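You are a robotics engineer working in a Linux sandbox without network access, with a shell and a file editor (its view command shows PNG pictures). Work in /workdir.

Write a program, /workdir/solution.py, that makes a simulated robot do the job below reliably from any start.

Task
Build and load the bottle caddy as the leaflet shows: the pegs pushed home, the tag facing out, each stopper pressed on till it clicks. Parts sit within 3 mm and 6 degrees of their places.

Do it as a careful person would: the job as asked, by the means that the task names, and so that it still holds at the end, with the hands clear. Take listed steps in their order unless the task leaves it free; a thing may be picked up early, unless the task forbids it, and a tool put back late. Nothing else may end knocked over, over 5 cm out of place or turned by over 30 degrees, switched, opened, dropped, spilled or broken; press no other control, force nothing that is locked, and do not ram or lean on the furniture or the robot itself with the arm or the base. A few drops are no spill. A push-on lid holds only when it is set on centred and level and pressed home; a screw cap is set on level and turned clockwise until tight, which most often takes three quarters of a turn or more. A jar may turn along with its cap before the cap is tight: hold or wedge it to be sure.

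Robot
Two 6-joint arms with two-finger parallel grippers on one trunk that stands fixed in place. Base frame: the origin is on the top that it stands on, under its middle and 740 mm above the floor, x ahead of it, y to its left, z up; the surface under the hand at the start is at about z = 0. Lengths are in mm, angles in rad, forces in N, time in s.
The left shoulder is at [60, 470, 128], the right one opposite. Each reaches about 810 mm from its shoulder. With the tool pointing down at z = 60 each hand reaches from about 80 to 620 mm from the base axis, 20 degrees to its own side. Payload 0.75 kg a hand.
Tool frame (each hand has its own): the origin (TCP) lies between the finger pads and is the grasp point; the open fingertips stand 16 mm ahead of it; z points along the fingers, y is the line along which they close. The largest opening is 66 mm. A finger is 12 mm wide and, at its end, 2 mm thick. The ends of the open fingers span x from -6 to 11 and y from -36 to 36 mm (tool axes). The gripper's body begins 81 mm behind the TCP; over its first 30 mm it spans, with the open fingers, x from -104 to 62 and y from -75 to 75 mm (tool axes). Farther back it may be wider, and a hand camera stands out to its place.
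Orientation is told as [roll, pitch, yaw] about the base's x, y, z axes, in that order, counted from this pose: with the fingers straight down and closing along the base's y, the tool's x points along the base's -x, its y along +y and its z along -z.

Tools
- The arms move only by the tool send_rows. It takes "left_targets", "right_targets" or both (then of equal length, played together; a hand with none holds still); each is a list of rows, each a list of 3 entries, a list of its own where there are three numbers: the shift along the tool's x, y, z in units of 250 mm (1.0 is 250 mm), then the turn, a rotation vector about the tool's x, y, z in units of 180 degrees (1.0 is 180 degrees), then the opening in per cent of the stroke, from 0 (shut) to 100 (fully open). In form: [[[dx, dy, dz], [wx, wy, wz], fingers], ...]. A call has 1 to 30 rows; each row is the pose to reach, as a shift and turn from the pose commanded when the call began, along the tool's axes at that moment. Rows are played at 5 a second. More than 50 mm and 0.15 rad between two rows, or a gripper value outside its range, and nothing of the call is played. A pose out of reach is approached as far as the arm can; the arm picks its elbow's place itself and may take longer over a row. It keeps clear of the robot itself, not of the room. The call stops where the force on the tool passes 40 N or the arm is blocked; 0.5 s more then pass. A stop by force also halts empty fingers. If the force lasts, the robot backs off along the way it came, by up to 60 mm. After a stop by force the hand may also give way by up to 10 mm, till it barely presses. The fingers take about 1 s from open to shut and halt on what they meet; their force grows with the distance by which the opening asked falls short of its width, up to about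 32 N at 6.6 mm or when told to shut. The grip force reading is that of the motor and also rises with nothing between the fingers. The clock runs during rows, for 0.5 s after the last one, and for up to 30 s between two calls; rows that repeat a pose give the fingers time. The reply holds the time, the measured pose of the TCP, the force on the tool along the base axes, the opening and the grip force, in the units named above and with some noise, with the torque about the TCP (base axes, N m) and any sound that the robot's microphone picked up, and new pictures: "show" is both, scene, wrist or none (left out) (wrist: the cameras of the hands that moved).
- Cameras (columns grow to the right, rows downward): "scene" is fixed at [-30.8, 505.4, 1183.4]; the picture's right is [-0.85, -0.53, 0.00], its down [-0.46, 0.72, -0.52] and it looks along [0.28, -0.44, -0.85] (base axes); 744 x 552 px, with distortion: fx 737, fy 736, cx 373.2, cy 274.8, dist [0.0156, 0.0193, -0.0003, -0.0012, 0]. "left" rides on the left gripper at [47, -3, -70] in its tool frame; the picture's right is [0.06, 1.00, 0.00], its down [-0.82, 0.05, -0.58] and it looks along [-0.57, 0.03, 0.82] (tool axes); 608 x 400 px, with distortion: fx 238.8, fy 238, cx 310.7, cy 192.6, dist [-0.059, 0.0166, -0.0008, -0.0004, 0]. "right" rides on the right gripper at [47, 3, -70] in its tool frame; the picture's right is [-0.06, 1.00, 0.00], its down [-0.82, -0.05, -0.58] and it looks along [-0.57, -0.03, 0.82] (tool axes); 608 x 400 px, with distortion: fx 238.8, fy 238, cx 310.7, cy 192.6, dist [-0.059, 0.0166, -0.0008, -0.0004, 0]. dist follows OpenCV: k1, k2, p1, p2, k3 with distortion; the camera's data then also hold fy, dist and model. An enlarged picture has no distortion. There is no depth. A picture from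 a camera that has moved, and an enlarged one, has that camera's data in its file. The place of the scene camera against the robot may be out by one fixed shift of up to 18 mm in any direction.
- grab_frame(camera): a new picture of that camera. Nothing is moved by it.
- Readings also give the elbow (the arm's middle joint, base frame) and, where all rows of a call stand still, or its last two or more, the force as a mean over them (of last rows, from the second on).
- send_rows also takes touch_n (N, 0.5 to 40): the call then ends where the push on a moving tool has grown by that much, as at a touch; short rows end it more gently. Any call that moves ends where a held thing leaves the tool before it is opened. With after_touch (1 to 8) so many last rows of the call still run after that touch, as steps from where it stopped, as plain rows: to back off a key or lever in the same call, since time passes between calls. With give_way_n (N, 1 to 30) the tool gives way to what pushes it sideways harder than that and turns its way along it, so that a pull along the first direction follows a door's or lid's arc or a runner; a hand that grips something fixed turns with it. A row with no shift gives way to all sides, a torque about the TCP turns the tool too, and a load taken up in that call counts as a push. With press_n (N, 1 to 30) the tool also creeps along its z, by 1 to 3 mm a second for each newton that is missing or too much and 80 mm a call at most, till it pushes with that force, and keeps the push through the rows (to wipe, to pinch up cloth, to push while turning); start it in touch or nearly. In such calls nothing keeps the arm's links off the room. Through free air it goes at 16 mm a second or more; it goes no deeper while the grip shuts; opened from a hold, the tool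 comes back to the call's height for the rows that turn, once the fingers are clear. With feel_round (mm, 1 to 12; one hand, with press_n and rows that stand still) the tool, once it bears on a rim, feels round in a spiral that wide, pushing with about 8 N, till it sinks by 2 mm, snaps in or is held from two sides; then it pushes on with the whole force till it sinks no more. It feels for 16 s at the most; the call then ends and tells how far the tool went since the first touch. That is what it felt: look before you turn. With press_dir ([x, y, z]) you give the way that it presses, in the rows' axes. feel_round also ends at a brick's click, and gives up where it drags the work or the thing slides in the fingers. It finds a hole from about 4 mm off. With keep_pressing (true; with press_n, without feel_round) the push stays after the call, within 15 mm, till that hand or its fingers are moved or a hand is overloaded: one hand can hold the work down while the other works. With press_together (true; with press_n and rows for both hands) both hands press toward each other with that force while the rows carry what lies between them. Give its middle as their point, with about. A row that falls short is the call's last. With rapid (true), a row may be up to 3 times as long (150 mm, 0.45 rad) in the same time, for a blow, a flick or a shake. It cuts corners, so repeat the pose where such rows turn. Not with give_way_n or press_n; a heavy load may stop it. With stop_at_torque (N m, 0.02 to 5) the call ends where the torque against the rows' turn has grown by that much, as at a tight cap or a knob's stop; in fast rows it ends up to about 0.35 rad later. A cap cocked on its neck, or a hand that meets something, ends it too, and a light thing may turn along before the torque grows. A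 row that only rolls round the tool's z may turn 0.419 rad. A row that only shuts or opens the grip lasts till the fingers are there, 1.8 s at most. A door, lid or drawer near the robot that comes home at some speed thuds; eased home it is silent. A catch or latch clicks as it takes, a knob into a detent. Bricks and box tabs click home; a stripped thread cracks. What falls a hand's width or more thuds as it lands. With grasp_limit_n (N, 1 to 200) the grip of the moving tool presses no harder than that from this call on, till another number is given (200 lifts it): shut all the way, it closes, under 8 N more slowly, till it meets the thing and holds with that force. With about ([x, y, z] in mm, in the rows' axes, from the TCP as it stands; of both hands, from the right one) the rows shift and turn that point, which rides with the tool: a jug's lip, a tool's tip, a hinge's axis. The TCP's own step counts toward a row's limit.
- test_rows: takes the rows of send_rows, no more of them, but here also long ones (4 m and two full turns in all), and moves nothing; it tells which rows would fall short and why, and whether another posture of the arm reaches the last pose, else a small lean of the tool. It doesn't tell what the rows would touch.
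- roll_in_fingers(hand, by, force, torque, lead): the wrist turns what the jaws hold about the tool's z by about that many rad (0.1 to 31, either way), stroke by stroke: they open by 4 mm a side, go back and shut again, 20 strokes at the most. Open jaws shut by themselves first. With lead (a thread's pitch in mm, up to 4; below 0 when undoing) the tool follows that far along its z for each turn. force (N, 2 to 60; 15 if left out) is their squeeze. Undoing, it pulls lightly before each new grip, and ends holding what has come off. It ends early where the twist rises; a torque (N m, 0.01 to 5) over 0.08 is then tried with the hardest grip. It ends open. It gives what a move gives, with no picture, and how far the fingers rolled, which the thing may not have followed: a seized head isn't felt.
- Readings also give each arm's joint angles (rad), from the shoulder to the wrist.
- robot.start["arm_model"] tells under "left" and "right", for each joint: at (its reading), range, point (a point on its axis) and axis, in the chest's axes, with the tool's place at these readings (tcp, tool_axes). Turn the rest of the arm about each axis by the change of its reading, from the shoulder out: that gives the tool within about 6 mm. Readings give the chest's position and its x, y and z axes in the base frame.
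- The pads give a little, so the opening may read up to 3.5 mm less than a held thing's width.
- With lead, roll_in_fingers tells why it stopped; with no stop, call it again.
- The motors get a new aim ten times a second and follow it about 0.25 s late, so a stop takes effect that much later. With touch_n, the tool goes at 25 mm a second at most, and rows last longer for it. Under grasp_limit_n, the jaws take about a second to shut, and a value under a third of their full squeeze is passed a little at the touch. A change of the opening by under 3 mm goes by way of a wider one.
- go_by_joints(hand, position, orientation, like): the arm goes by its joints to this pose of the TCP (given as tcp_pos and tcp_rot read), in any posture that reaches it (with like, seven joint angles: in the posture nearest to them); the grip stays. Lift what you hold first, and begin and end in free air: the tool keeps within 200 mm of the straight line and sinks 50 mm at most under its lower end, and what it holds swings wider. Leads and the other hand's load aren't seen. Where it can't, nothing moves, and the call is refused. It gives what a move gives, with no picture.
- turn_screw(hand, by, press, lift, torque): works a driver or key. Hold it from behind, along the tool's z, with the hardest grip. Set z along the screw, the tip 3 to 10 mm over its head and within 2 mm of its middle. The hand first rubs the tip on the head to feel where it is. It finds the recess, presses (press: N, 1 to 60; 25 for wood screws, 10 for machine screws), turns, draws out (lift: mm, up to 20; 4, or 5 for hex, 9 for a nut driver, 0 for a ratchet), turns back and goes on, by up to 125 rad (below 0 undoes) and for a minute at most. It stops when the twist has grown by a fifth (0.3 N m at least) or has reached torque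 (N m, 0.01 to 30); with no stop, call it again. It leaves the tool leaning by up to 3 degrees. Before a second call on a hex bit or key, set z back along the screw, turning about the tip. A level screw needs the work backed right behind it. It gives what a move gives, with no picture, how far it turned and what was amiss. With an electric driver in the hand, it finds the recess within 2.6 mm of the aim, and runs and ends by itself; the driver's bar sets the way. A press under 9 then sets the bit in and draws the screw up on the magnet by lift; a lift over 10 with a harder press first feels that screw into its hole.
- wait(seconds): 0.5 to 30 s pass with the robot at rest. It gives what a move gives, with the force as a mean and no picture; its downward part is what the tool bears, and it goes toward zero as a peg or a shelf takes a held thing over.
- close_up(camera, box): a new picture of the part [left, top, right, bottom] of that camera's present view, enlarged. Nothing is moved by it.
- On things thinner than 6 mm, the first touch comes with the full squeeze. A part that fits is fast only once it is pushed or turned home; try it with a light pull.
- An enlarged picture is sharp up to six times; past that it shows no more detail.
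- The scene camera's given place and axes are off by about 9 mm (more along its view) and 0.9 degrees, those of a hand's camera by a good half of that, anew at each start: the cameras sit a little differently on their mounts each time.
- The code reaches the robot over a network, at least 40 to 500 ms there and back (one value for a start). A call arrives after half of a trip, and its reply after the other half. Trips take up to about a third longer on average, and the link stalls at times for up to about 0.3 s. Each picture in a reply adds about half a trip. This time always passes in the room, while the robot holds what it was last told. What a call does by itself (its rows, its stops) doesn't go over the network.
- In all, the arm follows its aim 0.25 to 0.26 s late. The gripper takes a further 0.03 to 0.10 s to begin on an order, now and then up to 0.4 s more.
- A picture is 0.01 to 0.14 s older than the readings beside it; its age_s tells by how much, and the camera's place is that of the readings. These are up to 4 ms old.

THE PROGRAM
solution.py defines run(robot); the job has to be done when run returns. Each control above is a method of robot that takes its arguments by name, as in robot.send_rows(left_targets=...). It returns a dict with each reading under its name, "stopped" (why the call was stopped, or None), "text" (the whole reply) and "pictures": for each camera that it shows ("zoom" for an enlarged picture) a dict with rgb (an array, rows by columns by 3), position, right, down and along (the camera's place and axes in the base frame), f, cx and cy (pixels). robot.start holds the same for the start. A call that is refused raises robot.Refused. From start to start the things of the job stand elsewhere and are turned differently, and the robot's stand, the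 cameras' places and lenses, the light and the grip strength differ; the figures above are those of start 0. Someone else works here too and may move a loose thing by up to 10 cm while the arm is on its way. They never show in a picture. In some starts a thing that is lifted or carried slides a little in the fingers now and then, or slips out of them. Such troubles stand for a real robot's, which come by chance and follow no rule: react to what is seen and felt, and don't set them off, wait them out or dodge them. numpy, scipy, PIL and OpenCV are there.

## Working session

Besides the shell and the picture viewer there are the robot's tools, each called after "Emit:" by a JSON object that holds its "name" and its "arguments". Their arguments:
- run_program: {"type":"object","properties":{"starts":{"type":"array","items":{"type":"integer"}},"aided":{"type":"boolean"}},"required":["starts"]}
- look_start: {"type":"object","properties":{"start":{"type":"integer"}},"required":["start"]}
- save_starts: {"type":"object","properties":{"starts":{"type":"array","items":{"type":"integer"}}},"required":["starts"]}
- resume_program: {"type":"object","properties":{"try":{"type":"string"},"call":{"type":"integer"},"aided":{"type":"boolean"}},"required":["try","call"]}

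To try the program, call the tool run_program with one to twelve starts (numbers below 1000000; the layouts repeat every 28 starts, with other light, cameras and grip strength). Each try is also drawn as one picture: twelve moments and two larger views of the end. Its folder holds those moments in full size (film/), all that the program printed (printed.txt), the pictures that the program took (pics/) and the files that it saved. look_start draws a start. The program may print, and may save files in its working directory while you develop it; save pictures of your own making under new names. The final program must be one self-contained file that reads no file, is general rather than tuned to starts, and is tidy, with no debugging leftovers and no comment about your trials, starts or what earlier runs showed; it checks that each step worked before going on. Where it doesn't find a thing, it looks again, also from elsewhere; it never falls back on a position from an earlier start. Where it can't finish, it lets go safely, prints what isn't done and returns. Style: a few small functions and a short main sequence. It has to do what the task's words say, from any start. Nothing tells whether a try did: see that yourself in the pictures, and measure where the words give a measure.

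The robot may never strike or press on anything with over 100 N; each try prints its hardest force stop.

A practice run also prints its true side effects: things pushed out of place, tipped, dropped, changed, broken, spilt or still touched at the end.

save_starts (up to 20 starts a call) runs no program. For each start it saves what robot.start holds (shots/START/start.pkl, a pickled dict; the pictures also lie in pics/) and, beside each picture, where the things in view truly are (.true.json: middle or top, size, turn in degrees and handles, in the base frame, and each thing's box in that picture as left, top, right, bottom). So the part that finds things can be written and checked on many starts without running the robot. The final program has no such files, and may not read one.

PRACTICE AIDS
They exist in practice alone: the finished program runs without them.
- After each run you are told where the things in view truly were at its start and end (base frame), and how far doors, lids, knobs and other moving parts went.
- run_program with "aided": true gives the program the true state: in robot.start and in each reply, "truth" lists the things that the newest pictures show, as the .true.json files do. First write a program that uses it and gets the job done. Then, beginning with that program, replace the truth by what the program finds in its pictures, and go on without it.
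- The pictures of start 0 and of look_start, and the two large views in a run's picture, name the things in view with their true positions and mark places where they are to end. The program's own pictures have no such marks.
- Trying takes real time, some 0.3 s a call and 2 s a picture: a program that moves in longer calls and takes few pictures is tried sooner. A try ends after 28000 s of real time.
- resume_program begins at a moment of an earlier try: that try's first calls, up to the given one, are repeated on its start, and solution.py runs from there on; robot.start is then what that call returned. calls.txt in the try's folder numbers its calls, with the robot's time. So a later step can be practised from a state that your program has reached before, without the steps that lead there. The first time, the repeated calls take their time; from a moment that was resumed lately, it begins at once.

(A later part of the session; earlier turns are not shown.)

```bash
cd /workdir && cat src/d_kinematics.py src/f_arm.py src/g_look.py
```

```text
# ---------------------------------------------------------------- the arms' geometry and free paths

UPPER_ARM, CRANK, FOREARM, HAND = np.hypot(300, 60), np.arctan2(60, 300), 300.0, 199.7
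LOWEST = np.array([-2.6, -1.3, 0.45, -2.6, 0.25, -2.95])
HIGHEST = np.array([2.6, 1.17, 2.9, 2.6, 2.13, 2.95])
STROKE = 66.0


def chain(joints):
    """The frames of the six joints and of the tool, seen from the shoulder, for one posture or many."""
    joints = np.asarray(joints, float)
    frame, frames = np.eye(4), []
    for k, (a, b, length, bend) in enumerate([(0, 1, 0, 0), (2, 0, UPPER_ARM, CRANK), (2, 0, FOREARM, -CRANK),
                                              (0, 1, 0, 0), (2, 0, 0, 0), (0, 1, HAND, 0)]):
        spin = np.tile(np.eye(4), joints.shape[:-1] + (1, 1))
        spin[..., a, a] = spin[..., b, b] = np.cos(joints[..., k] + bend)
        spin[..., b, a] = np.sin(joints[..., k] + bend)
        spin[..., a, b] = -spin[..., b, a]
        frames.append(frame @ spin)
        frame = frames[-1] @ shift(z=length)
    return frames + [frame]


def posture(tool):
    """Joint angles for one tool pose or many; a pose out of reach gives angles out of range."""
    wrist = tool[..., :3, 3] - HAND * tool[..., :3, 2]
    far = np.clip(norm(wrist, axis=-1), 20, UPPER_ARM + FOREARM - 1e-6)
    waist = np.arctan2(wrist[..., 1], wrist[..., 0])
    slope = np.arctan2(norm(wrist[..., :2], axis=-1), wrist[..., 2])
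    upper = slope - np.arccos((UPPER_ARM ** 2 + far ** 2 - FOREARM ** 2) / (2 * UPPER_ARM * far)) - CRANK
    lower = slope + np.arccos((FOREARM ** 2 + far ** 2 - UPPER_ARM ** 2) / (2 * FOREARM * far))
    joints = np.stack([waist, upper, lower - upper] + [0 * waist] * 3, -1)
    rest = np.swapaxes(chain(joints)[2], -1, -2)[..., :3, :3] @ tool[..., :3, :3]
    joints[..., 3] = np.arctan2(rest[..., 1, 2], rest[..., 0, 2])
    joints[..., 4] = np.arccos(np.clip(rest[..., 2, 2], -1, 1))
    joints[..., 5] = np.arctan2(rest[..., 2, 1], -rest[..., 2, 0])
    return joints


def joint_effects(joints, point):
    """Columns of the shift of a point and the turn of the tool for a turn of each joint."""
    frames = chain(joints)
    axes = np.array([frame[:3, k] for frame, k in zip(frames, (2, 1, 1, 2, 1, 2))])
    return np.c_[np.cross(axes, point - np.array(frames)[:6, :3, 3]), axes].T


def joint_room(joints):
    return np.minimum(joints - LOWEST, HIGHEST - joints).min(-1)


def hand_balls(opening):
    """Balls (x, y, z, radius) that cover the fingers, rail, cameras and wrist."""
    finger = [(0, 1, 14, 2), (6, 1, 14, 2), (-1, 3, 7, 3.5), (6, 3, 7, 3.5), (-3, 5, -1, 5), (7, 5, -1, 5),
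              (-5, 8, -12, 7), (9, 8, -12, 7), (-8, 12, -26, 10), (11, 12, -26, 10),
              (-14, 18, -48, 16), (15, 18, -48, 16), (0, 20, -68, 20)]
    balls = [(x, side * (y + opening / 2), z, r) for x, y, z, r in finger for side in (1, -1)]
    balls += [(x, y, -93, 16) for x in (-18, 12) for y in (-62, -37, -12, 12, 37, 62)]
    balls += [(50, 0, -78, 17), (-86, 0, -117, 28), (-50, 0, -125, 24), (-10, 0, -120, 30),
              (0, 0, -155, 38), (0, 0, -200, 36)]
    return np.array(balls, float)


def shape_balls(shape):
    """Balls that roughly fill a shape that is carried."""
    balls = list(np.insert(shape.points[::len(shape.points) // 70 + 1], 3, 0.5, axis=1))
    if len(shape.profile):
        radii, heights = shape.profile[:, :2].T
        zs = np.linspace(heights[0] + radii[2], heights[-1] - radii[-2], 8)
        balls += [(0, 0, z, r) for z, r in zip(zs, np.interp(zs, heights, radii))]
        balls += [(0.8 * radii[2] * np.cos(a), 0.8 * radii[2] * np.sin(a), heights[0] + radii[2] / 5, radii[2] / 4)
                  for a in np.arange(10) * np.pi / 5]
    return np.array(balls)


def gaps(thing, points):
    """Distance from points to a thing."""
    local = apply(inverse(thing.pose), points)
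    shape = thing.shape
    outside = np.maximum(shape.bounds[0] - local, local - shape.bounds[1])
    gap = norm(np.maximum(outside, 0), axis=-1)
    near = gap < 80
    local = local[near]
    outside = np.maximum(shape.boxes[:, 0] - local[:, None], local[:, None] - shape.boxes[:, 1])
    parts = norm(np.maximum(outside, 0), axis=-1) + np.minimum(outside.max(-1), 0)
    if len(shape.profile):
        z = np.linspace(shape.profile[0, 1] + 0.3, shape.profile[-1, 1] - 0.3, 16)
        wide = norm(local[:, :2], axis=1)[:, None] - np.interp(z, shape.profile[:, 1], shape.profile[:, 0])
        parts = np.c_[parts, np.hypot(np.maximum(wide, 0), local[:, 2:] - z)]
    gap[near] = parts.min(1)
    return gap


# ---------------------------------------------------------------- an arm and its camera

FINGER_OUTLINE = np.array([(17.9, 23.9, -33.7), (8.1, 1.5, 16), (8.1, -0.1, 15.9), (-2, -0.1, 16), (-20.1, 4.95, -34)])
FINGER_HULLS = [[(8.5, -0.5, 16.5), (8.5, 2, 16.5), (-2.5, -0.5, 16.5), (-27, 5, -50), (-27, 30, -50),
                 (22, 4, -45), (21, 30, -45)],
                [(x, y, z) for x, z in ((24, -40), (30, -44), (33, -52), (30, -68), (-27, -50), (-20, -70))
                 for y in (4, 31)]]
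SLACK = np.array([3.5, 12, 4, 2.5, 2.5, 2.5]) / 1000
STIFFNESS = np.array([70, 280, 320, 90, 140, 30]) * 1000
STRIDE = np.array([34, 34, 26, 16, 16, 9])
PAD = shift(3, 0, 11)
DROOP = np.array([0, -15, -11, 0, 0, 0]) / 1000


def finger_points(points, width, side):
    return np.add(points, (0, width / 2, 0)) * (1, side, 1)


class Linkage(Frame):
    """The tool as seen from the shoulder; its errors are those of the joints' readings."""

    def __init__(self, parent):
        super().__init__(np.eye(4), parent)
        self.joints, self.offsets = np.zeros(6), np.zeros(6)

    def effects(self):
        return adjoint(self.parent.pose) @ joint_effects(self.joints + self.offsets, np.zeros(3))

    def correct(self, error):
        self.offsets = self.offsets + error
        self.local = chain(self.joints + self.offsets)[6]

    def spread(self, doubt, axes=None):
        return np.diag(doubt) * DEG


class Arm(Frame):
    """One arm; its pose is that of the tool."""

    def __init__(self, robot, side, world):
        self.robot, self.side, self.world, self.partner = robot, side, world, None
        self.shoulder = shift(60, 470 if side == "left" else -470, 128)
        self.base = world.loosen(Frame(self.shoulder), (1, 1, 1.5, 0.25, 0.25, 0))
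        super().__init__(np.eye(4), world.loosen(Linkage(self.base), (1, 0.5, 0.4, 2.2, 1.8, 2.2)))
        self.note(robot.start)
        self.aim, self.sense, self.sag = self.joints, np.zeros(6), np.zeros(6)
        self.opening, self.touching, self.heard = STROKE, False, []
        self.lens = View(robot.start["pictures"][side])
        self.mount = inverse(self.read) @ self.lens.told
        self.camera = world.loosen(Frame(self.mount, self), (5, 4, 7, 0.5, 0.5, 0.5), self.pose @ self.mount)

    @property
    def joints(self):
        return self.parent.joints

    @property
    def load(self):
        return next((thing for thing in self.world.things if thing.parent is self), None)

    @property
    def halted(self):
        return bool(self.reply["stopped"]) or "out of reach" in self.reply["text"]

    def note(self, reply):
        read = shift(*reply[self.side + "_tcp_pos"])
        read[:3, :3] = Rotation.from_euler("xyz", reply[self.side + "_tcp_rot"]).as_matrix() @ DOWN[:3, :3]
        self.reply, self.width = reply, reply[self.side + "_gripper_width"]
        self.note_pose(read)

    def note_pose(self, read):
        """Take a new reading; what was learnt of the arm's error at the old posture fades."""
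        joints = posture(inverse(self.shoulder) @ read)
        keep = np.exp(-norm(joints - self.joints))
        self.read, self.parent.joints = read, joints
        self.parent.correct(0)
        self.local = from_twist(keep * to_twist(self.local))
        self.world.loosen(self, np.repeat([0.6, 0.22], 3) * np.sqrt(1 - keep ** 2), keep=keep)

    def call(self, control, **arguments):
        reply = control(**arguments)
        self.note(reply)
        self.partner.note(reply)
        self.heard += re.findall(r"\b(snap|pop)\b", reply["text"])
        return reply

    def view(self, picture):
        view = View(picture, self.camera)
        self.note_pose(view.told @ inverse(self.mount))
        view.pose = self.camera.pose
        for hull, side in itertools.product(FINGER_HULLS, (1, -1)):
            corners = view.project(apply(self.pose, finger_points(hull, self.width, side)))
            cv2.fillConvexPoly(view.free, cv2.convexHull(np.clip(corners, -3e4, 3e4).astype(np.int32)), 0)
        self.partner.mask(view)
        return view

    def mask(self, view):
        """Mark what this arm hides in another camera's view."""
        centres, radii = self.balls(self.joints)
        centres = centres - view.pose[:3, 3]
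        rows, columns = view.free.shape
        rays = unit(view.rays(np.dstack(np.meshgrid(np.arange(2, columns, 4), np.arange(2, rows, 4)))))
        hidden = (rays @ centres.T > np.sqrt(abs((centres ** 2).sum(1) - (1.1 * radii + 3) ** 2))).any(2)
        view.free *= cv2.resize(1 - hidden.astype(np.uint8), (columns, rows), interpolation=cv2.INTER_NEAREST)

    def zoom(self, points, margin):
        """An enlarged view of the points with so many mm around them."""
        local = apply(inverse(self.camera.pose), points)
        flat = local[:, :2] / np.maximum(local[:, 2:], 20)
        pixels = self.lens.centre + self.lens.f * flat / (1 + 0.045 * (flat ** 2).sum(1, keepdims=True))
        size = np.array(self.lens.free.shape[::-1])
        low, high = np.clip([pixels.min(0), pixels.max(0)], 0, size)
        half = size / 2 * np.clip(((high - low + 2 * margin * self.lens.f / local[:, 2].mean()) / size).max(), 0.17, 1)
        middle = np.clip((low + high) / 2, half, size - half)
        box = np.round(np.r_[middle - half, middle + half]).astype(int).tolist()
        return self.view(self.robot.close_up(camera=self.side, box=box)["pictures"]["zoom"])

    def finger_edges(self, view, fingers, others):
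        line = np.concatenate([np.linspace(a, b, int(norm(b - a)) + 2, endpoint=False)
                               for a, b in zip(FINGER_OUTLINE, FINGER_OUTLINE[1:])])
        parts = []
        for side in (1, -1):
            points = apply(fingers.pose, finger_points(line, self.width, side))
            pixels = view.project(points)
            parts.append((points[:-1], pixels[:-1], unit(np.diff(pixels, axis=0)) @ [[0, side], [-side, 0]]))
        points, pixels, normals = (np.concatenate(column) for column in zip(*parts))
        keep = view.shows(pixels)
        return points[keep], pixels[keep], normals[keep], np.tile([0.4, 0, 0], (keep.sum(), 1))

    def find_fingers(self, pictures):
        """Learn how the camera sits on the hand from the dark outline that all these pictures share."""
        grey = np.percentile([picture["rgb"].max(2) for picture in pictures], 60, axis=0)
        view = self.view({**pictures[-1], "rgb": np.dstack([grey] * 3)})
        fingers = Thing("fingers", None, np.eye(4), self)
        view.free[3:-3, 3:-3] = 1
        match = self.world.match(view, fingers, edges=self.finger_edges)
        if match.share > 0.6:
            self.world.learn(view, fingers, match)
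        return match.share

    def postures(self, tools):
        return posture(inverse(self.base.pose) @ tools @ inverse(self.local)) - self.parent.offsets

    def balls(self, joints, opening=None, load=None):
        """Centres and radii of the balls that cover the arm and its load, a (shape, grip) pair."""
        frames = [self.base.pose @ frame for frame in chain(joints + self.parent.offsets)]
        links = [(frames[6], hand_balls(self.width if opening is None else opening)),
                 (frames[2], np.array([(0, 0, z, 38.0) for z in range(0, 280, 45)])),
                 (frames[1], np.array([(-z / 6, 0, z, 42.0) for z in range(170, 290, 55)]))]
        if load is not None:
            links.append((frames[6] @ load[1], shape_balls(load[0])))
        centres = [ball[:, :3] @ np.swapaxes(frame[..., :3, :3], -1, -2) + frame[..., None, :3, 3]
                   for frame, ball in links]
        return np.concatenate(centres, -2), np.concatenate([ball[:, 3] for _, ball in links])

    def room(self, joints, opening=None, load=None, ignore=(), partner=True):
        """For each posture, the least gap between the arm and the things."""
        centres, radii = self.balls(joints, opening, load)
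        gap = np.min([gaps(thing, centres) for thing in self.world.things
                      if thing.parent is not self and thing not in ignore], axis=0)
        if partner:
            theirs, sizes = self.partner.balls(self.partner.joints)
            gap = np.minimum(gap, (norm(centres[..., None, :] - theirs[12:], axis=-1) - sizes[12:]).min(-1) - 12)
        return (gap - radii).min(-1)

    def route(self, goal):
        """A path of postures to the goal that keeps clear of everything."""
        load = self.load and (self.load.shape, self.load.local)
        opening = max(self.width, self.opening)
        start_room, goal_room = self.room(np.array([self.joints, goal]), opening, load)

        def rated(vias):
            stops = [self.joints, *vias, goal]
            path = np.concatenate([np.linspace(a, b, int(norm((b - a) * STRIDE)) + 2) for a, b in zip(stops, stops[1:])])
            wanted = np.minimum(start_room + 3 * norm((path - path[0]) * STRIDE, axis=1),
                                goal_room + 3 * norm((path - goal) * STRIDE, axis=1))
            lack = np.maximum(np.minimum(35, wanted - 3) - self.room(path, opening, load), 0)
            return lack.max() + lack.mean(), vias

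        best = rated([])
        for attempt in range(300):
            if best[0] < 1 + attempt / 50:
                break
            if attempt < 30 or attempt % 4 == 0 or not len(best[1]):
                vias = [self.raised(end, min(attempt / 20, 1.5)) for end in (self.joints, goal)]
                vias = vias if attempt % 3 else [np.mean(vias, axis=0)]
            else:
                change = CHANCE.normal(size=np.shape(best[1])) * CHANCE.uniform(0, 2.5, (len(best[1]), 1)) / STRIDE
                vias = np.clip(best[1] + change, LOWEST, HIGHEST)
            best = cheapest([best, rated(vias)])
        if best[0] > 22:
            raise Trouble(f"the {self.side} arm finds no free way")
        return [*best[1], goal]

    @staticmethod
    def raised(joints, boldness):
        tool = chain(joints)[6]
        lifted = shift(z=max(0, CHANCE.uniform(70, 250 + 60 * boldness) - tool[2, 3])) @ tool
        for inward in np.arange(0, 0.7, 0.05):
            via = posture(shift(*-inward * tool[:2, 3]) @ lifted)
            if joint_room(via) > 0 and abs(via[5] - joints[5]) < 2:
                break
        return np.clip(via + boldness * CHANCE.normal(size=6) * 0.2, LOWEST, HIGHEST)

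    def anchor(self, lift=0.0):
        """Make the robot's commanded pose equal to the aim that is kept here."""
        self.aim, self.sense = posture(inverse(self.shoulder) @ shift(z=lift) @ self.read), np.zeros(6)
        self.call(self.robot.go_by_joints, hand=self.side, position=(self.read[:3, 3] + lift * UP).tolist(),
                  orientation=Rotation.from_matrix((self.read @ DOWN)[:3, :3]).as_euler("xyz").tolist(),
                  like=list(self.reply[self.side + "_joint angles"]))

    def row(self, origin, aim):
        """Take on a new aim; the row that leads there in a call that began at the origin."""
        self.sense, self.aim = np.clip(self.sense + (aim - self.aim) / SLACK, -1, 1), aim
        twist = to_twist(inverse(chain(origin)[6]) @ chain(aim)[6])
        return [(twist[:3] / 250).tolist(), (twist[3:] / np.pi).tolist(), 100 * self.opening / STROKE]

    def play(self, stops, pace=1.0, rest=0, **options):
        """Send the aim through the postures; returns the reply."""
        path, before = [], self.joints
        for a, b in zip([self.aim] + list(stops), stops):
            poses = chain(np.linspace(a, b, 9))[6]
            steps = np.array([to_twist(inverse(p) @ q) for p, q in zip(poses, poses[1:])])
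            size = 8 * max(norm(steps[:, :3], axis=1).max() / 48, norm(steps[:, 3:], axis=1).max() / 0.145)
            path += list(np.linspace(a, b, int(size / pace) + 2)[1:])
        path += path[-1:] * rest
        while path:
            origin, rows = self.aim, []
            while path and len(rows) < 30 and (not rows or norm(rows[-1][1]) < 0.9):
                rows.append(self.row(origin, path.pop(0)))
            reply = self.call(self.robot.send_rows, **{self.side + "_targets": rows}, **options)
            if self.halted:
                self.aim, self.sense = self.joints, np.zeros(6)
                return reply
        if not self.touching:
            trust = min(1, 0.4 + 10 * norm(self.joints - before))
            self.sag = self.sag + trust * (self.aim - self.joints - SLACK * self.sense - self.sag)
        return reply

    def travel(self, tool, pace=1.0):
        """Go to a tool pose by a free way, and come to rest."""
        goal = self.postures(tool)
        if joint_room(goal) < -0.15:
            raise Trouble(f"the {self.side} arm can't reach there")
        reply = self.play([stop + DROOP for stop in self.route(goal)], pace, rest=1)
        if abs(self.joints - goal).max() > 0.15:
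            raise Trouble(f"the {self.side} arm was held up on its way: {reply['stopped']}")

    def glide(self, tool, speed=80, **options):
        """Go to a tool pose in a straight line, at so many mm a second."""
        twist = to_twist(inverse(self.pose) @ tool)
        count = int(5 * max(norm(twist[:3]), 200 * norm(twist[3:])) / speed) + 1
        return self.follow([self.pose @ from_twist(twist * (k + 1) / count) for k in range(count)], **options)

    def follow(self, tools, **options):
        """Go through tool poses, five a second, making up for the joints' sag and slack."""
        line = self.postures(np.array([self.pose] + tools))
        if joint_room(line[1:]).min() < min(-0.12, joint_room(line[0])) or abs(np.diff(line, axis=0)).max() > 1:
            raise Trouble(f"the {self.side} arm can't reach there")
        sense, stops = self.sense, []
        for before, joints in zip(line, line[1:]):
            sense = np.clip(sense + (joints - before) / 0.003, -1, 1)
            stops.append(joints + self.sag + SLACK * sense)
        return self.play(stops, **options)

    @contextmanager
    def in_touch(self):
        """Keep the allowance for sag as it is, so that what the hand meets isn't taken for sag."""
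        self.touching = True
        try:
            yield
        finally:
            self.touching = False

    def onward(self, tool, way, step, blocked=0.0):
        """The aim a step on along way and nearer to the line through a tool pose; a blocked step adds 3 N instead."""
        miss = (0.5 - 0.3 * blocked) * self.miss(tool, PAD[:3, 3])
        miss[:3] += way * (step * (1 - blocked) - miss[:3] @ way)
        effects = joint_effects(self.joints, apply(self.parent.local, PAD[:3, 3]))
        return self.aim + np.linalg.solve(effects, miss) + 3 * blocked * way @ effects[:3] / STIFFNESS

    def miss(self, tool, point):
        """The shift of a point, given in the tool's axes, and the turn that are left to reach a tool pose."""
        return np.r_[apply(tool, point) - apply(self.pose, point), to_twist(tool @ inverse(self.pose))[3:]]

    def settle(self, tool, allowed, axes=None, point=(0, 0, 0), tries=6):
        """Nudge the arm till the point is within so many mm and degrees along the axes; the shoulder is spared."""
        axes = (tool if axes is None else axes)[:3, :3]
        scale = np.kron(np.eye(2), axes.T) / (allowed * np.repeat([1, DEG], 3))[:, None]
        for attempt in range(tries + 1):
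            miss = scale @ self.miss(tool, point)
            if abs(miss).max() < 1 or attempt == tries:
                return abs(miss).max()
            effects = scale @ joint_effects(self.joints + self.parent.offsets, apply(self.parent.local, point))
            step = np.linalg.solve(effects.T @ effects + np.diag([15, 120, 20, 40, 40, 15]) ** 2, effects.T @ miss)
            sense = np.clip(self.sense + step / 0.002, -1, 1)
            self.play([self.aim + 0.8 * step + SLACK * (sense - self.sense)])

    def open(self, width, **options):
        self.opening = float(np.clip(width, 0, STROKE))
        return self.play([self.aim], **options)


# ---------------------------------------------------------------- choosing where to look from and how to grip

SIGHT_LINE = shift(47, 0, -70) @ turn(y=-10 * DEG)
HOVER = 70.0


def aiming(eye, spot, roll):
    """The tool pose that shows a spot in the part of the picture which the fingers leave free."""
    along = unit(np.subtract(spot, eye))
    lean = turn(*unit(np.cross(-UP, along)) * np.arccos(-along[2]))
    return shift(*eye) @ lean @ turn(z=roll) @ DOWN @ inverse(SIGHT_LINE)


def park(arm):
    home = arm.shoulder @ shift(230, 0, 200) @ DOWN
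    if norm((home - arm.pose)[:3, 3]) > 50:
        arm.travel(home)


def strain(arm, tools, opening=None, ignore=(), partner=False, least=2.0):
    """How awkward each tool pose is; without end if it is out of reach or too near to something."""
    joints = arm.postures(tools)
    spare = joint_room(joints)
    cost = np.full(spare.shape, np.inf)
    if (spare > 0).any():
        room = arm.room(joints[spare > 0], opening, ignore=ignore, partner=partner) - least
        cost[spare > 0] = np.where(room > 0, np.exp(-abs(room) / 6) + np.exp(-spare[spare > 0] / 0.2), np.inf)
    return cost


def view_from_aside(arm, points, wanted=None, distance=300):
    """Bring the camera to where it sees the points freely, if possible along one of the wanted directions."""
    spot = np.mean(points, axis=0)
    ways = unit(CHANCE.normal(size=(900, 3)))
    ways = ways[ways[:, 2] > 0.25]
    eyes = spot + ways * distance * CHANCE.uniform(0.85, 1.3, (len(ways), 1))
    rolls = np.arctan2(-ways[:, 1], -ways[:, 0]) + CHANCE.normal(size=len(ways)) * ways[:, 2] ** 4 * 2
    tools = np.array([aiming(eye, spot, roll) for eye, roll in zip(eyes, rolls)])
    cost = strain(arm, tools, partner=True, least=25) + 0.15 * norm(arm.postures(tools) - arm.joints, axis=1)
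    if wanted is not None:
        cost += 6 * (1 - (ways @ np.transpose(wanted)).max(1))
    centres, radii = arm.partner.balls(arm.partner.joints)
    best = np.argsort(cost)[:30]
    for k in best:
        rays = points - eyes[k]
        nearest = eyes[k] + np.clip((centres - eyes[k]) @ rays.T / (rays ** 2).sum(1), 0, 1)[..., None] * rays
        hidden = (norm(nearest - centres[:, None], axis=2) < radii[:, None] + 3).any(0)
        for thing in arm.world.things:
            if gaps(thing, points).min() > 3:
                hidden |= thing.shape.cast(apply(inverse(thing.pose), eyes[k]), rays @ thing.pose[:3, :3])[0] < 1
        cost[k] += 8 * hidden.mean()
    if not np.isfinite(cost.min()):
        raise Trouble(f"the {arm.side} camera can't get a view")
    arm.travel(tools[best[np.argmin(cost[best])]])
    if arm.opening < STROKE and not arm.load:
        arm.open(STROKE)


def survey(arm):
    """Pictures of the arm's half of the table from high above."""
    side, pictures = np.sign(arm.shoulder[1, 3]), []
    for eye, spot, roll in (((300, 470, 410), (300, 500), -90), ((320, 330, 410), (320, 320), -90),
                            ((280, 230, 420), (280, 150), -90), ((280, 130, 410), (290, 0), -90),
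                            ((170, 150, 410), (140, 150), 0), ((200, 260, 430), (320, 170), 0),
                            ((290, 130, 420), (500, 190), 10)):
        tool = aiming(np.multiply(eye, (1, side, 1)), (spot[0], side * spot[1], 0), side * roll * DEG)
        pictures.append(arm.play([arm.postures(tool)], rest=2, show="wrist")["pictures"][arm.side])
    park(arm)
    return pictures
```

```bash
cd /workdir && cat dev/base.py dev/fake.py dev/m_common.py dev/m_all.py build.sh brief.sh; ls runs/*/survey.pkl
```

```text
import glob,os,pickle,json,sys
os.environ.setdefault('OPENBLAS_NUM_THREADS','1')
for _f in sorted(glob.glob('/workdir/src/*.py')):
    exec(compile(open(_f).read(),_f,'exec'),globals())
#DEV
import os,pickle,json,sys,time
np.set_printoptions(precision=2,suppress=True,linewidth=200)
sys.path.insert(0,'/workdir')
from mont import mont
def loadpic(f):
    p=json.load(open(f[:-4]+'.json')); p={k:(np.array(v) if isinstance(v,list) else v) for k,v in p.items()}
    p['rgb']=cv2.imread(f)[:,:,::-1].copy(); return p
def truth(s):
    T={}
    for c in ['scene','left','right']:
        for t in json.load(open(f'/workdir/shots/{s}/pics/000_{c}.true.json'))['things']:
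            T[(t['name'],tuple(t['centre']))]=t
    return list(T.values())
def tw(T):
    t=to_twist(T); t[3:]/=DEG; return t
def overlay(view,things,others=None,k=1,txt=''):
    im=cv2.resize(view.rgb[:,:,::-1],None,fx=k,fy=k,interpolation=cv2.INTER_CUBIC)
    for t in things:
        P,u,n,ch=visible_edges(view,t,things if others is None else others)
        for p,c in zip(u,ch.any(1)):
            x,y=np.round((p+.5)*k-.5).astype(int); im[y:y+1+(k>1.5),x:x+1+(k>1.5)]=(0,255,0) if c else (255,0,255)
    cv2.putText(im,txt,(3,14),0,0.5,(0,255,255),1)
    return im
def darkmask(v):
    g=cv2.GaussianBlur(v.rgb.astype(np.float32),(0,0),1.5)
    m=((g.max(2)<75)&(g[...,0]<g[...,2]+6)).astype(np.uint8)
    m=cv2.morphologyEx(m,cv2.MORPH_OPEN,np.ones((5,5)))
    v.free[cv2.dilate(m,np.ones((11,11)))>0]=0
def thing_of(t):
    n=t['name']; x,y,z=t['centre']; P=on_table(x,y,t['yaw']*DEG,t['foot_top_z'][0])
    if n=='bottle caddy': return Thing(n,CADDY,P@shift(y=3.8))
    if n=='cross divider': return Thing(n,DIVIDER,P@turn(z=-np.pi/2))
    if n=='locking peg': return Thing(n,PEG,P@shift(-12.5,0,9)@turn(y=np.pi/2))
    if 'small' in n: return Thing(n,BOTTLES[BROWN if 'brown' in n else GREEN],P)
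    if n.endswith('stopper'): return Thing(n,STOPPERS[YELLOW if 'yel' in n else WHITE],P@shift(z=28)@turn(x=np.pi) if t['tilt']>150 else P)
    S={'handle board':HANDLE,'chalk tag':TAG,'slotted board stand':STAND,'stopper block':STRIP}.get(n)
    return S and Thing(n,S,P)
def rectify(v,F,x0,x1,y0,y1,k):
    X,Y=np.meshgrid(np.arange(x0,x1,1/k),np.arange(y1,y0,-1/k))
    im=v.sample(v.project(apply(F,np.dstack([X,Y,0*X])))).clip(0,255)[:,:,::-1]
    im=(255*(im/255)**0.7).astype(np.uint8).copy()
    st=10 if k<8 else 2
    for x in range(x0-x0%st,x1,st):
        for y in range(y0-y0%st,y1+1,st): cv2.circle(im,(round((x-x0)*k),round((y1-y)*k)),1 if x%(5*st)==0 or y%(5*st)==0 else 0,(0,255,255) if x*y else (0,0,255),-1)
    return im
def readpose(r,h):
    M=shift(*r[h+'_tcp_pos']); M[:3,:3]=Rotation.from_euler('xyz',r[h+'_tcp_rot']).as_matrix(); return M@DOWN
def true_things(T):
    out=[x for x in map(thing_of,T) if x]
    for t in T:
        if t['name']=='leaflet': out.append(Thing('leaflet',LEAFLET,on_table(*t['centre'][:2],t['yaw']*DEG)@shift(y=-95)@LEAFLET_LEAN))
    return out
class Counted:
    def __init__(s,r,n=0): s.r=r; s.n=n; s.start=r.start; s.Refused=r.Refused; s.last=r.start
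    def __getattr__(s,k):
        f=getattr(s.r,k)
        def g(**a):
            s.n+=1; s.last=f(**a); return s.last
        return g
def _ids():
    G=globals(); D={k:v for k,v in G.items() if isinstance(v,(Shape,Thing)) and k.isupper() or isinstance(v,type) and v.__module__==Shape.__module__ or type(v)==type(_ids) and v.__module__==Shape.__module__}
    D.update({f'B{k}':v for k,v in BOTTLES.items()}); D.update({f'S{k}':v for k,v in STOPPERS.items()}); return D
def save(name,robot,obj):
    D={id(v):k for k,v in _ids().items()}; D[id(robot)]='robot'
    class P(pickle.Pickler):
        def persistent_id(s,o): return D.get(id(o))
    with open(f'{name}.ck','wb') as f: P(f).dump((robot.n,obj))
    open('ck.txt','a').write(f'{name} {robot.n}\n')
def load(path,robot):
    D=_ids(); D['robot']=robot
    class U(pickle.Unpickler):
        def persistent_load(s,k): return D[k]
    n,obj=U(open(path,'rb')).load()
    if robot is not None: robot.n=n
    return obj
def say(*a): print(*[' '.join(str(x).split()) for x in a],file=open('log.txt','a'))
def snap(name,view,things,world):
    im=overlay(view,things,world.things,1,name); im[cv2.Canny(view.free*255,1,2)>0]=(0,255,255); cv2.imwrite(f'o_{name}.png',im,[cv2.IMWRITE_PNG_COMPRESSION,1])
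class Fake:
    """kinematic stand-in: perfect arms, no pictures"""
    class Refused(Exception): pass
    def __init__(s,n):
        s.start=pickle.load(open(f'/workdir/shots/{n}/start.pkl','rb')); s.start['truth']=truth(n)
        s.r=dict(s.start); s.P={h:readpose(s.r,h) for h in('left','right')}; s.calls=0; s.rows=0
    def send_rows(s,**k):
        s.calls+=1
        for h in s.P:
            rows=k.get(h+'_targets')
            if rows:
                s.rows+=len(rows); last=s.P[h]
                for r in rows:
                    T=s.P[h]@from_twist(np.r_[np.array(r[0])*250,np.array(r[1])*np.pi]); d=to_twist(inverse(last)@T); last=T
                    assert norm(d[:3])<50 and norm(d[3:])<.15,d
                s.P[h]=T; s.r=dict(s.r); s.r[h+'_tcp_pos']=T[:3,3]; s.r[h+'_tcp_rot']=Rotation.from_matrix((T@DOWN)[:3,:3]).as_euler('xyz'); s.r[h+'_gripper_width']=rows[-1][2]*.66
        s.r['stopped']=None; s.r['text']=''; s.r['pictures']={}
        return s.r
def aided_setup(robot):
    w=World(); L,R=Arm(robot,'left',w),Arm(robot,'right',w); L.partner,R.partner=R,L
    T={}
    def gather(r):
        for t in r.get('truth') or []: T[(t['name'],tuple(t['centre']))]=t
    gather(robot.start)
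    call=Arm.call
    def spy(s,c,**k):
        r=call(s,c,**k); gather(r); return r
    Arm.call=spy
    for a in(L,R):
        a.anchor(); say('anchor',a.reply['text'][-300:],(a.joints-a.aim)*1e3)
        a.glide(shift(*(a.shoulder[:2,3]+unit((a.pose-a.shoulder)[:2,3])*380),330)@DOWN,200)
    park(L);park(R)
    pics={a:survey(a) for a in(L,R)}
    Arm.call=call
    pickle.dump((robot.start,pics[L],pics[R],list(T.values())),open('survey.pkl','wb'))
    TT=true_things(T.values()); TT=[t for i,t in enumerate(TT) if all(norm(t.middle-o.middle)>5 or t.shape is not o.shape for o in TT[:i])]
    for t in TT: w.place(t,t.pose,(1.5,1.5,.2,1,1,1) if t.shape in(DIVIDER,HANDLE,TAG) else (1.5,1.5,.2,.1,.1,1))
    for a in(L,R):
        say('fingers',a.find_fingers(pics[a]),tw(inverse(a.mount)@a.camera.local))
        for p in pics[a][3:]+pics[a][:3]:
            v=a.view(p); say([t.name[:9] for S in (CADDY,STAND,*BOTTLES.values(),*STOPPERS.values(),HANDLE,DIVIDER,TAG,PEG) for t in w.all(S) if w.observe(v,t)])
        a.note(a.reply); say(a.parent.offsets/DEG,tw(inverse(a.mount)@a.camera.local))
    return w,L,R
def sd(w,f,g):
    S=adjoint(inverse(f.pose))@(w.sway(f)-w.sway(g)); return np.sqrt(np.diag(S@w.cover@S.T))/np.repeat([1,DEG],3)
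def see(name,a,things,doubts,margin=15):
    w=a.world; v=a.zoom(np.concatenate([t.corners for t in things]),margin)
    for t,d in zip(things,doubts):
        m=w.match(v,t,d); say(name,t.name,'share %.2f n %d'%(m.share,m.count),tw(inverse(t.pose)@m.found.pose),w.observe(v,t,d))
    snap(name,v,things,w)
def spy_on(robot):
    obs=World.observe; play=Arm.play; settle=Arm.settle; match=World.match; N=[0,None,False]; M=[]; K=set(robot.start)|{'truth'}
    def rel(w,t):
        if not(isinstance(t.parent,Arm) and hasattr(w,'seat')) or t.shape is CADDY or not w.all(CADDY): return ''
        D=inverse(w.all(CADDY)[0].pose@w.seat)@t.pose
        return 'rel %s'%tw(max(D@KINDS[t.shape].turns,key=np.trace)).round(1)
    def matched(w,v,t,*a,**k):
        m=match(w,v,t,*a,**k); M.append((m,tw(inverse(t.pose)@m.found.pose))); return m
    def observe(w,v,t,*a,**k):
        M.clear(); ok=obs(w,v,t,*a,**k); m,d=max(M,key=lambda x:x[0].share)
        if getattr(v,'quiet',0): return ok
        if N[1] is not v: N[0]+=1; N[1]=v; v.seen=[]
        v.seen.append(t); snap('%03d'%N[0],v,v.seen,w)
        say(f'o{N[0]} c{robot.n} {t.name[-7:]}',*[f'{x.share:.2f}' for x,_ in M],f'/{m.count} s{getattr(m,"surprise",0):.1f}',d.round(1),'' if ok else 'NOT SEEN',rel(w,t)); return ok
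    def played(a,*x,**k):
        r=play(a,*x,**k)
        if set(r)-K: say('KEYS',{q:r[q] for q in set(r)-K}); K.update(r)
        extra=[l for l in r['text'].split('\n') if not l.startswith(('left_','right_','chest','time_s','left joints','right joints','picture','stops so'))]
        if extra or a.touching and not N[2]: say(f'c{robot.n} F',np.round(r[a.side+'_wrist_force']),rel(a.world,a.load) if a.load else '',*['EXTRA '+e[:150] for e in extra]); pickle.dump((robot.n,a.side,a.aim,a.joints,a.sag,r.get(a.side+'_mean force')),open('touch.pkl','ab'))
        return r
    def settled(a,*x,**k):
        n=robot.n; N[2]=True; e=settle(a,*x,**k); N[2]=False; say(f'settle {e:.1f} in {robot.n-n}'); return e
    World.observe=observe; World.match=matched; Arm.play=played; Arm.settle=settled
    def told(name,show):
        f=globals()[name]
        def g(*a,**k): say(name.upper(),*show(*a)); return f(*a,**k)
        globals()[name]=g
    ms=measure
    def measured(a,st,c,**k):
        D=ms(a,st,c,**k); say('RESULT',st.part.name,tw(D).round(1),a[0].heard,a[1].heard); return D
    globals()['measure']=measured
    told('press_down',lambda *a:()); told('press_pegs',lambda *a:())
    told('put_down',lambda a,p:(a.side,a.load.name,p[:3,3].round(),p[2,2]))
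    told('shift_caddy',lambda c,a,g,wd,m:(a.side,g[:3,3].round(),(m/[1,1,DEG]).round()))
def look_for(arm,thing):
    r=arm.robot.grab_frame(camera=arm.side); r2=arm.robot.grab_frame(camera='scene'); w=arm.world
    C=[t for t in true_things(r['truth']+r2['truth']) if t.shape is thing.shape and all(norm(t.middle-o.middle)>20 for o in w.all(t.shape) if o is not thing)]
    t=min(C,key=lambda t:norm(t.middle-thing.middle)); say('MOVED',thing.name,t.middle-thing.middle); w.place(thing,t.pose,(2,2,.3,.3,.3,2))
def run(robot):
    robot=Counted(robot); w,L,R=aided_setup(robot); os.rename('log.txt','log0.txt'); spy_on(robot); arms=[L,R]
    c=w.all(CADDY)[0]
    far=lambda st:-norm(apply(c.pose,st.seat[:3,3])-R.shoulder[:3,3])
    for n,st in enumerate(BUILDING+sorted(LOADING,key=far)+sorted(CLOSING,key=far)):
        say('==',n,robot.n,'cpu %.0f'%time.process_time()); w.seat=st.seat; save(f'step{n}',robot,(w,arms))
        for k in range(3):
            try:
                a=fetch(arms,st,c); say(a.side,a.load.name,a.width,'sag',(a.sag*1e3).round()); bring_in(a,st,c)
                see_seated([a,a.partner],st,c)
                if n==3: push_pegs_home(arms,c)
                break
            except Trouble as e:
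                say('TROUBLE',e)
                if L.load or R.load or st.part or k==2: return
    park(L);park(R)
#!/bin/bash
# build.sh [dev main]: solution.py from src (and a practice main, if given)
cd /workdir; cat src/*.py > solution.py
if [ -n "$1" ]; then sed -n '/^#DEV/,$p' dev/base.py >> solution.py; cat "$@" >> solution.py; fi
python3 -m py_compile solution.py
#!/bin/bash
for d in "$@"; do echo "## $d"; grep -E "^(==|RESULT|TROUBLE|SHIFT|PUT|MOVED|PRESS|LOOK)|NOT SEEN|EXTRA" $d/log.txt | sed 's/rel \[.*\] *EXTRA/EXTRA/' | cut -c1-130 | awk '{k=$0; gsub(/[-0-9. ]/,"",k); if(k!=p)print; p=k}'; done
runs/010_start2/survey.pkl
runs/010_start7/survey.pkl
runs/011_start16/survey.pkl
runs/011_start3/survey.pkl
runs/011_start7/survey.pkl
runs/014_start1/survey.pkl
runs/014_start13/survey.pkl
runs/014_start14/survey.pkl
runs/014_start22/survey.pkl
runs/014_start23/survey.pkl
runs/015_start29/survey.pkl
runs/015_start41/survey.pkl
runs/015_start42/survey.pkl
runs/015_start51/survey.pkl
runs/017_start30/survey.pkl
runs/017_start49/survey.pkl
runs/017_start57/survey.pkl
runs/017_start69/survey.pkl
```

```bash
cd /workdir && cat src/j_handle.py src/k_fit.py
```

```text
# ---------------------------------------------------------------- taking, watching, pressing and letting go

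CREPT, SLID, SWUNG = (1, 0.3, 1, 0.6, 1.5, 0.4), (5, 0.5, 5, 2, 7, 1), (14, 1, 14, 4, 22, 2)
LYING = turn(y=np.pi / 2)
ROUND = range(0, 360, 30)


def grips_at(spots, leans, yaws=(0,), frame=np.eye(4)):
    """Costs and tool poses that bring the pads to these (x, z) spots, at leans and yaws in degrees."""
    grips = [((min(abs(lean), 180 - lean) / 35) ** 2,
              frame @ turn(z=yaw * DEG) @ shift(x, 0, z) @ turn(y=lean * DEG) @ turn(z=flip))
             for (x, z), lean, yaw, flip in itertools.product(spots, leans, yaws, (0, np.pi))]
    return np.array([cost for cost, _ in grips]), np.array([grip for _, grip in grips]) @ DOWN @ inverse(PAD)


def look_at(arm, thing):
    """Measure a thing that stands on the table; one that is gone is looked for."""
    if not arm.world.observe(arm.zoom(thing.corners, 20), thing, 0, NUDGED, SHOVED):
        look_for(arm, thing)
        raise Trouble(f"the {thing.name} was not where it had been")


def take(arm, thing, grip, width, lift):
    """Look at the thing from close by, grip it and lift it."""
    park(arm.partner)
    arm.travel(thing.pose @ grip @ shift(z=-HOVER))
    arm.open(width + 44)
    look_at(arm, thing)
    arm.opening = width + 18
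    arm.glide(thing.pose @ grip @ shift(z=-32), 60)
    arm.glide(thing.pose @ grip, 30)
    with arm.in_touch():
        arm.settle(thing.pose @ grip, (1.6, 1.2, 1.6, 1.2, 2, 1.2), tries=3)
        if arm.open(0)["stopped"] or not width - 3 < arm.width < width + 2.5:
            arm.open(width + 18)
            arm.glide(arm.pose @ shift(z=-HOVER), 60)
            raise Trouble(f"the fingers missed the {thing.name}")
    held = inverse(arm.pose) @ thing.pose
    arm.world.place(thing, shift(y=-(held @ grip)[1, 3]) @ held, (1.2, 0.8, 1.2, 1, 1, 1), arm, arm.pose @ PAD)
    if lift:
        arm.glide(shift(z=lift) @ arm.pose, 40)
        check_load(arm, arm.zoom(thing.corners, 8))


def check_load(holder, view):
    """Learn from a view how the held thing sits in the fingers; tells whether it was seen."""
    return holder.world.observe(view, holder.load, CREPT, SLID, SWUNG, axes=holder.pose @ PAD)


def watch(holder, base, points, margin=25, both=False):
    """Measure the held thing against the one that it goes into, with the other hand's camera or with both."""
    thing, base_seen, thing_seen = holder.load, False, False
    if holder.width < 1:
        raise Trouble(f"the {thing.name} has slipped out")
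    for arm in (holder.partner, holder):
        if both or not (base_seen and thing_seen):
            view = arm.zoom(points, margin)
            base_seen |= holder.world.observe(view, base, *([0] if base_seen else [NUDGED, SHOVED]))
            thing_seen |= holder.world.observe(view, thing) if thing_seen else check_load(holder, view)
    if not (base_seen and thing_seen):
        raise Trouble(f"the {thing.name} isn't seen at the {base.name}")


def let_go(arm, parent=None, back=40):
    """Open the fingers and draw them back; the thing then belongs to the parent."""
    thing = arm.load
    local = thing.pose if parent is None else inverse(parent.pose) @ thing.pose
    with arm.in_touch():
        arm.open(arm.width + 10, rest=2)
    arm.world.place(thing, local, (1.5, 1.5, 1.5, 1, 1, 2), parent)
    arm.glide(arm.pose @ shift(z=-back), 50)


def best_poke(arm, spot, way):
    """The cost, arm and tool pose with which the shut fingertips best press along way on a spot."""
    _, grips = grips_at([(0, 0)], range(0, 61, 15), ROUND, shift(*spot))
    grips = grips @ shift(z=-5)
    aligned = grips[:, :3, 2] @ way
    costs = 4 * (1 - aligned) + sum(strain(arm, shift(*-out * way) @ grips, 4, least=0) for out in (9, 45))
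    costs[(aligned < -0.3) | (joint_room(arm.postures(shift(*25 * way) @ grips)) < -0.1)] = np.inf
    return costs.min(), arm, grips[costs.argmin()]


def fingertips_to(arm, caddy, tool, way):
    """Bring the shut fingertips close before a tool pose, which like way is given in the caddy's frame."""
    arm.opening = 4
    arm.travel(caddy.pose @ shift(*-45 * way) @ tool)
    arm.world.observe(arm.zoom(caddy.corners, 20), caddy, 0, NUDGED)
    arm.glide(caddy.pose @ shift(*-10 * way) @ tool, 35)
    arm.settle(caddy.pose @ shift(*-8 * way) @ tool, (1.5, 1.5, 2, 3, 3, 3), point=PAD[:3, 3], tries=3)


def move_together(aims, rows):
    """Move the aims of one arm or both in one call, and rest."""
    targets = {arm.side + "_targets": [arm.row(origin, aim) for origin in [arm.aim]
                                       for aim in [*np.linspace(origin, goal, rows + 1)[1:], goal, goal]]
               for arm, goal in aims.items()}
    first = next(iter(aims))
    first.call(first.robot.send_rows, **targets)
    for arm in aims if first.halted else ():
        arm.aim, arm.sense = arm.joints, np.zeros(6)


def push(pushes, most, beyond=7, done=lambda: False):
    """Each arm presses along its way to beyond a tool pose, or till done, or till so many newtons; then it eases."""
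    def way_left():
        return np.array([arm.miss(tool, PAD[:3, 3])[:3] @ way for arm, tool, way in pushes])

    left, blocked = [way_left()] * 3, np.zeros(len(pushes))
    for count in range(25):
        move_together({arm: arm.onward(tool, way, 3, share) for (arm, tool, way), share in zip(pushes, blocked)}, 1)
        left.append(way_left())
        blocked = np.clip(1 - (left[-2] - left[-1]) / 2, 0, 1)
        force = np.mean([-way @ arm.reply.get(arm.side + "_mean force", -40 * way) for arm, _, way in pushes])
        stalled = count > 3 and (left[-3] - left[-1]).sum() < 1.5
        if done() or pushes[0][0].halted or force > most + 6 * (not stalled) or left[-1].mean() < -beyond:
            break
    move_together({arm: arm.postures(shift(*way) @ arm.pose) + arm.sag for arm, _, way in pushes}, 5)


# ---------------------------------------------------------------- fitting each kind of part

def wiggle(rows, period=8):
    """Shares of the way done, each with a growing swing from side to side."""
    share = np.arange(1, rows + 1) / rows
    return zip(share, np.sin(2 * np.pi * share * rows / period) * np.minimum(1, 0.3 + 1.5 * share))


def sides_of(frame, ways):
    return unit(np.array(ways, float)) @ frame.pose[:3, :3].T


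def slot_in(arm, board, caddy, seat):
    """Set a board into its grooves, first one lower corner and then the other, and work it down."""
    half, depth = board.shape.bounds[1, 0], 77.8 if board.shape is HANDLE else 51.7
    first = -1 if inverse(board.local)[0, 3] > 0 else 1
    corners, tilt = [(first * half, 0, 0), (-first * half, 0, 0)], 3.8 * DEG

    def tool(sink, lean=0.0, out=0.0, aside=0.0, swing=0.0):
        corner = shift(first * (half + out), aside, depth - sink) @ turn(z=swing / half / 2) @ turn(y=first * lean)
        return caddy.pose @ seat @ corner @ shift(-first * half) @ inverse(board.local)

    def sunk():
        return depth - apply(inverse(caddy.pose @ seat) @ board.pose, corners)[:, 2]

    def start_corner():
        if sunk().max() > -2:
            with arm.in_touch():
                arm.glide(shift(z=sunk().max() + 6) @ arm.pose, 30)
        arm.glide(tool(-5, tilt, -1.2), 25)
        arm.settle(tool(-3, tilt, -1.2), (1.1, 0.7, 1.5, 1, 1, 0.6), board.pose, apply(board.local, corners[0]))
        return [tool(-2 + 7.5 * share, tilt, -1.2, 2.5 * swing) for share, swing in wiggle(16)]

    def other_corner():
        with arm.in_touch():
            arm.glide(tool(5.5, tilt, 0.5), 15)
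            arm.settle(tool(6, tilt, 0.8), (1.1, 0.7, 1.5, 1, 1, 1), board.pose, apply(board.local, corners[1]), 3)
        return [tool(7 + 3 * share, tilt * (1 - 0.6 * share), 1.5, 0, 2.5 * swing) for share, swing in wiggle(16)]

    ways = [(0.6 * i, j, 0.9) for i in (1, -1) for j in (1, -1)]
    view_from_aside(arm.partner, board.corners - 30 * UP, sides_of(board, ways), 280)
    watch(arm, caddy, np.r_[board.corners, caddy.corners])
    for attempt in range(10):
        path = start_corner() if sunk()[0] < 2 or attempt % 4 == 0 else other_corner()
        with arm.in_touch():
            arm.follow(path)
        watch(arm, caddy, np.r_[board.corners, caddy.corners])
        if sunk().min() > 2:
            break
    else:
        raise Trouble(f"the {board.name} doesn't find its grooves")
    lag, home = 0.0, tool(depth)
    with arm.in_touch():
        for _ in range(25):
            start = sunk().mean()
            if start > depth - 2:
                return
            step = min(10, depth + 1 - start)
            arm.play([arm.onward(home, -UP, step)], pace=0.1)
            lag = max(0, 0.7 * lag + start + step - sunk().mean())
            if lag > 6:
                start = sunk().mean()
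                arm.follow([tool(start + 4 * share, 0, 2 * np.sin(5 * np.pi * share), 2.5 * swing)
                            for share, swing in wiggle(24, 6)])
                watch(arm, caddy, np.r_[board.corners, caddy.corners])
                lag, home = 0.0, tool(depth)


def insert_peg(arm, peg, caddy, seat):
    """Line the pin up with its hole and push it in till the caddy would slide along."""
    def tool(out, aside=0.0, up=0.0):
        return caddy.pose @ seat @ shift(up, aside, -out) @ inverse(peg.local)

    def left_out():
        watch(arm, caddy, np.r_[peg.corners, points], 35, both=True)
        return -(inverse(caddy.pose @ seat) @ peg.pose)[2, 3]

    points = apply(caddy.pose @ seat, np.outer((5, -15, -35), UP))
    outward = np.sign(seat[0, 3]) * 0.3
    view_from_aside(arm.partner, points, sides_of(caddy, [(outward, 1, 0.5), (outward, -1, 0.5)]), 280)
    for attempt in range(5):
        left_out()
        arm.glide(tool(32), 30)
        left_out()
        arm.settle(tool(29), (0.7, 0.7, 2, 1.5, 1.5, 4), peg.pose, apply(peg.local, (0, 0, 34)))
        with arm.in_touch():
            arm.follow([tool(27 - 9 * share, attempt * swing, attempt * np.sin(3 * np.pi * share))
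                        for share, swing in wiggle(6 + 18 * bool(attempt), 6)])
            if left_out() < 22.5:
                break
            arm.glide(arm.pose @ peg.local @ shift(z=-12) @ inverse(peg.local), 30)
    else:
        raise Trouble("the peg doesn't find its hole")
    for _ in range(3):
        push([(arm, tool(6), (caddy.pose @ seat)[:3, 2])], most=26, beyond=0)
        if left_out() < 11:
            break


def slide_tag(arm, tag, caddy, seat):
    """Lay the tag's lower edge against the wall above its holder, and slide it down."""
    def tool(high, inward=0.0, aside=0.0):
        return caddy.pose @ seat @ shift(aside, inward, high) @ turn(x=1.5 * DEG) @ inverse(tag.local)

    def place():
        watch(arm, caddy, np.r_[tag.corners, apply(caddy.pose @ seat, [(0, 0, 0)])], 45, both=True)
        return (inverse(caddy.pose @ seat) @ tag.pose)[:3, 3]

    ways = [(0.6 * i, j, 0.8) for i in (1, -1) for j in (1, -1)]
    view_from_aside(arm.partner, tag.corners - 40 * UP, sides_of(tag, ways), 260)
    for attempt in range(5):
        place()
        arm.glide(tool(42, -5), 30)
        arm.glide(tool(31, -3), 25)
        arm.settle(tool(29, -2.5), (0.6, 1.5, 2, 1, 1, 1), tag.pose, tag.local[:3, 3])
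        with arm.in_touch():
            arm.glide(tool(28, 1.5), 10)
            arm.follow([tool(26 - 8 * share, 1.5, (1.5 + 0.7 * attempt) * swing) for share, swing in wiggle(16)])
            _, inward, high = place()
            if high < 21.5 and inward > -3:
                arm.glide(shift(z=3 - high) @ arm.pose, 20)
                return
            arm.glide(shift(z=15) @ arm.pose, 30)
    raise Trouble("the tag doesn't find its holder")


def lower_bottle(arm, bottle, caddy, seat):
    """Lower the bottle into the middle of its compartment."""
    def tool(high):
        return caddy.pose @ seat @ shift(z=high) @ inverse(bottle.local)

    ways = [(0.5 * i, np.sign(seat[1, 3]), 0.8) for i in (1, 0, -1)]
    view_from_aside(arm.partner, apply(caddy.pose @ seat, np.outer((90, 130, 170, 220), UP)), sides_of(caddy, ways), 330)
    for high in (90, 84, 35, 6, 4):
        watch(arm, caddy, np.r_[bottle.corners, caddy.corners])
        if high < 10 and (bottle.pose - caddy.pose @ seat)[2, 3] > 45:
            raise Trouble("the bottle doesn't go in")
        arm.glide(tool(high), 30)
        arm.settle(tool(high), (1, 1, 3, 1, 1, 8), caddy.pose, bottle.local[:3, 3], 3)
    with arm.in_touch():
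        arm.glide(tool(-1.5), 15)


def press_stopper(arm, stopper, caddy, seat):
    """Set the stopper on its bottle's mouth and press till it clicks."""
    bottle = bottle_under(arm.world, caddy.pose @ seat)
    neck = apply(bottle.pose, np.outer((130, 175, 195, 225), UP))

    def tool(high):
        return stopper_seat(arm.world, caddy.pose @ seat) @ shift(z=high) @ inverse(stopper.local)

    view_from_aside(arm.partner, neck, None, 250)
    for high in (45, 17):
        view = arm.zoom(np.r_[bottle.corners, caddy.corners], 10)
        arm.world.observe(view, caddy)
        arm.world.observe(view, bottle, (1, 1, 0, 0, 0, 0))
        view = arm.partner.zoom(neck, 40)
        if not (arm.world.observe(view, bottle, 0, NUDGED) and check_load(arm, view)):
            raise Trouble("the stopper isn't seen at the bottle")
        arm.glide(tool(high), 30)
    arm.settle(tool(14), (0.9, 0.9, 2, 1.2, 1.2, 5), caddy.pose, stopper.local[:3, 3])
    with arm.in_touch():
        arm.glide(tool(4), 15)
    push([(arm, tool(0), -UP)], most=29, done=partial(clicked, arm))


def clicked(arm):
    return arm.heard[-1:] == ["snap"]


def bottle_under(world, seat):
    return min(world.all(*BOTTLES.values()), key=lambda bottle: norm((bottle.pose - seat)[:2, 3]))


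def stopper_seat(world, seat):
    """The seat, moved onto the mouth of the bottle that stands there."""
    return shift(*(apply(bottle_under(world, seat).pose, 178 * UP) - seat[:3, 3])[:2]) @ seat
```

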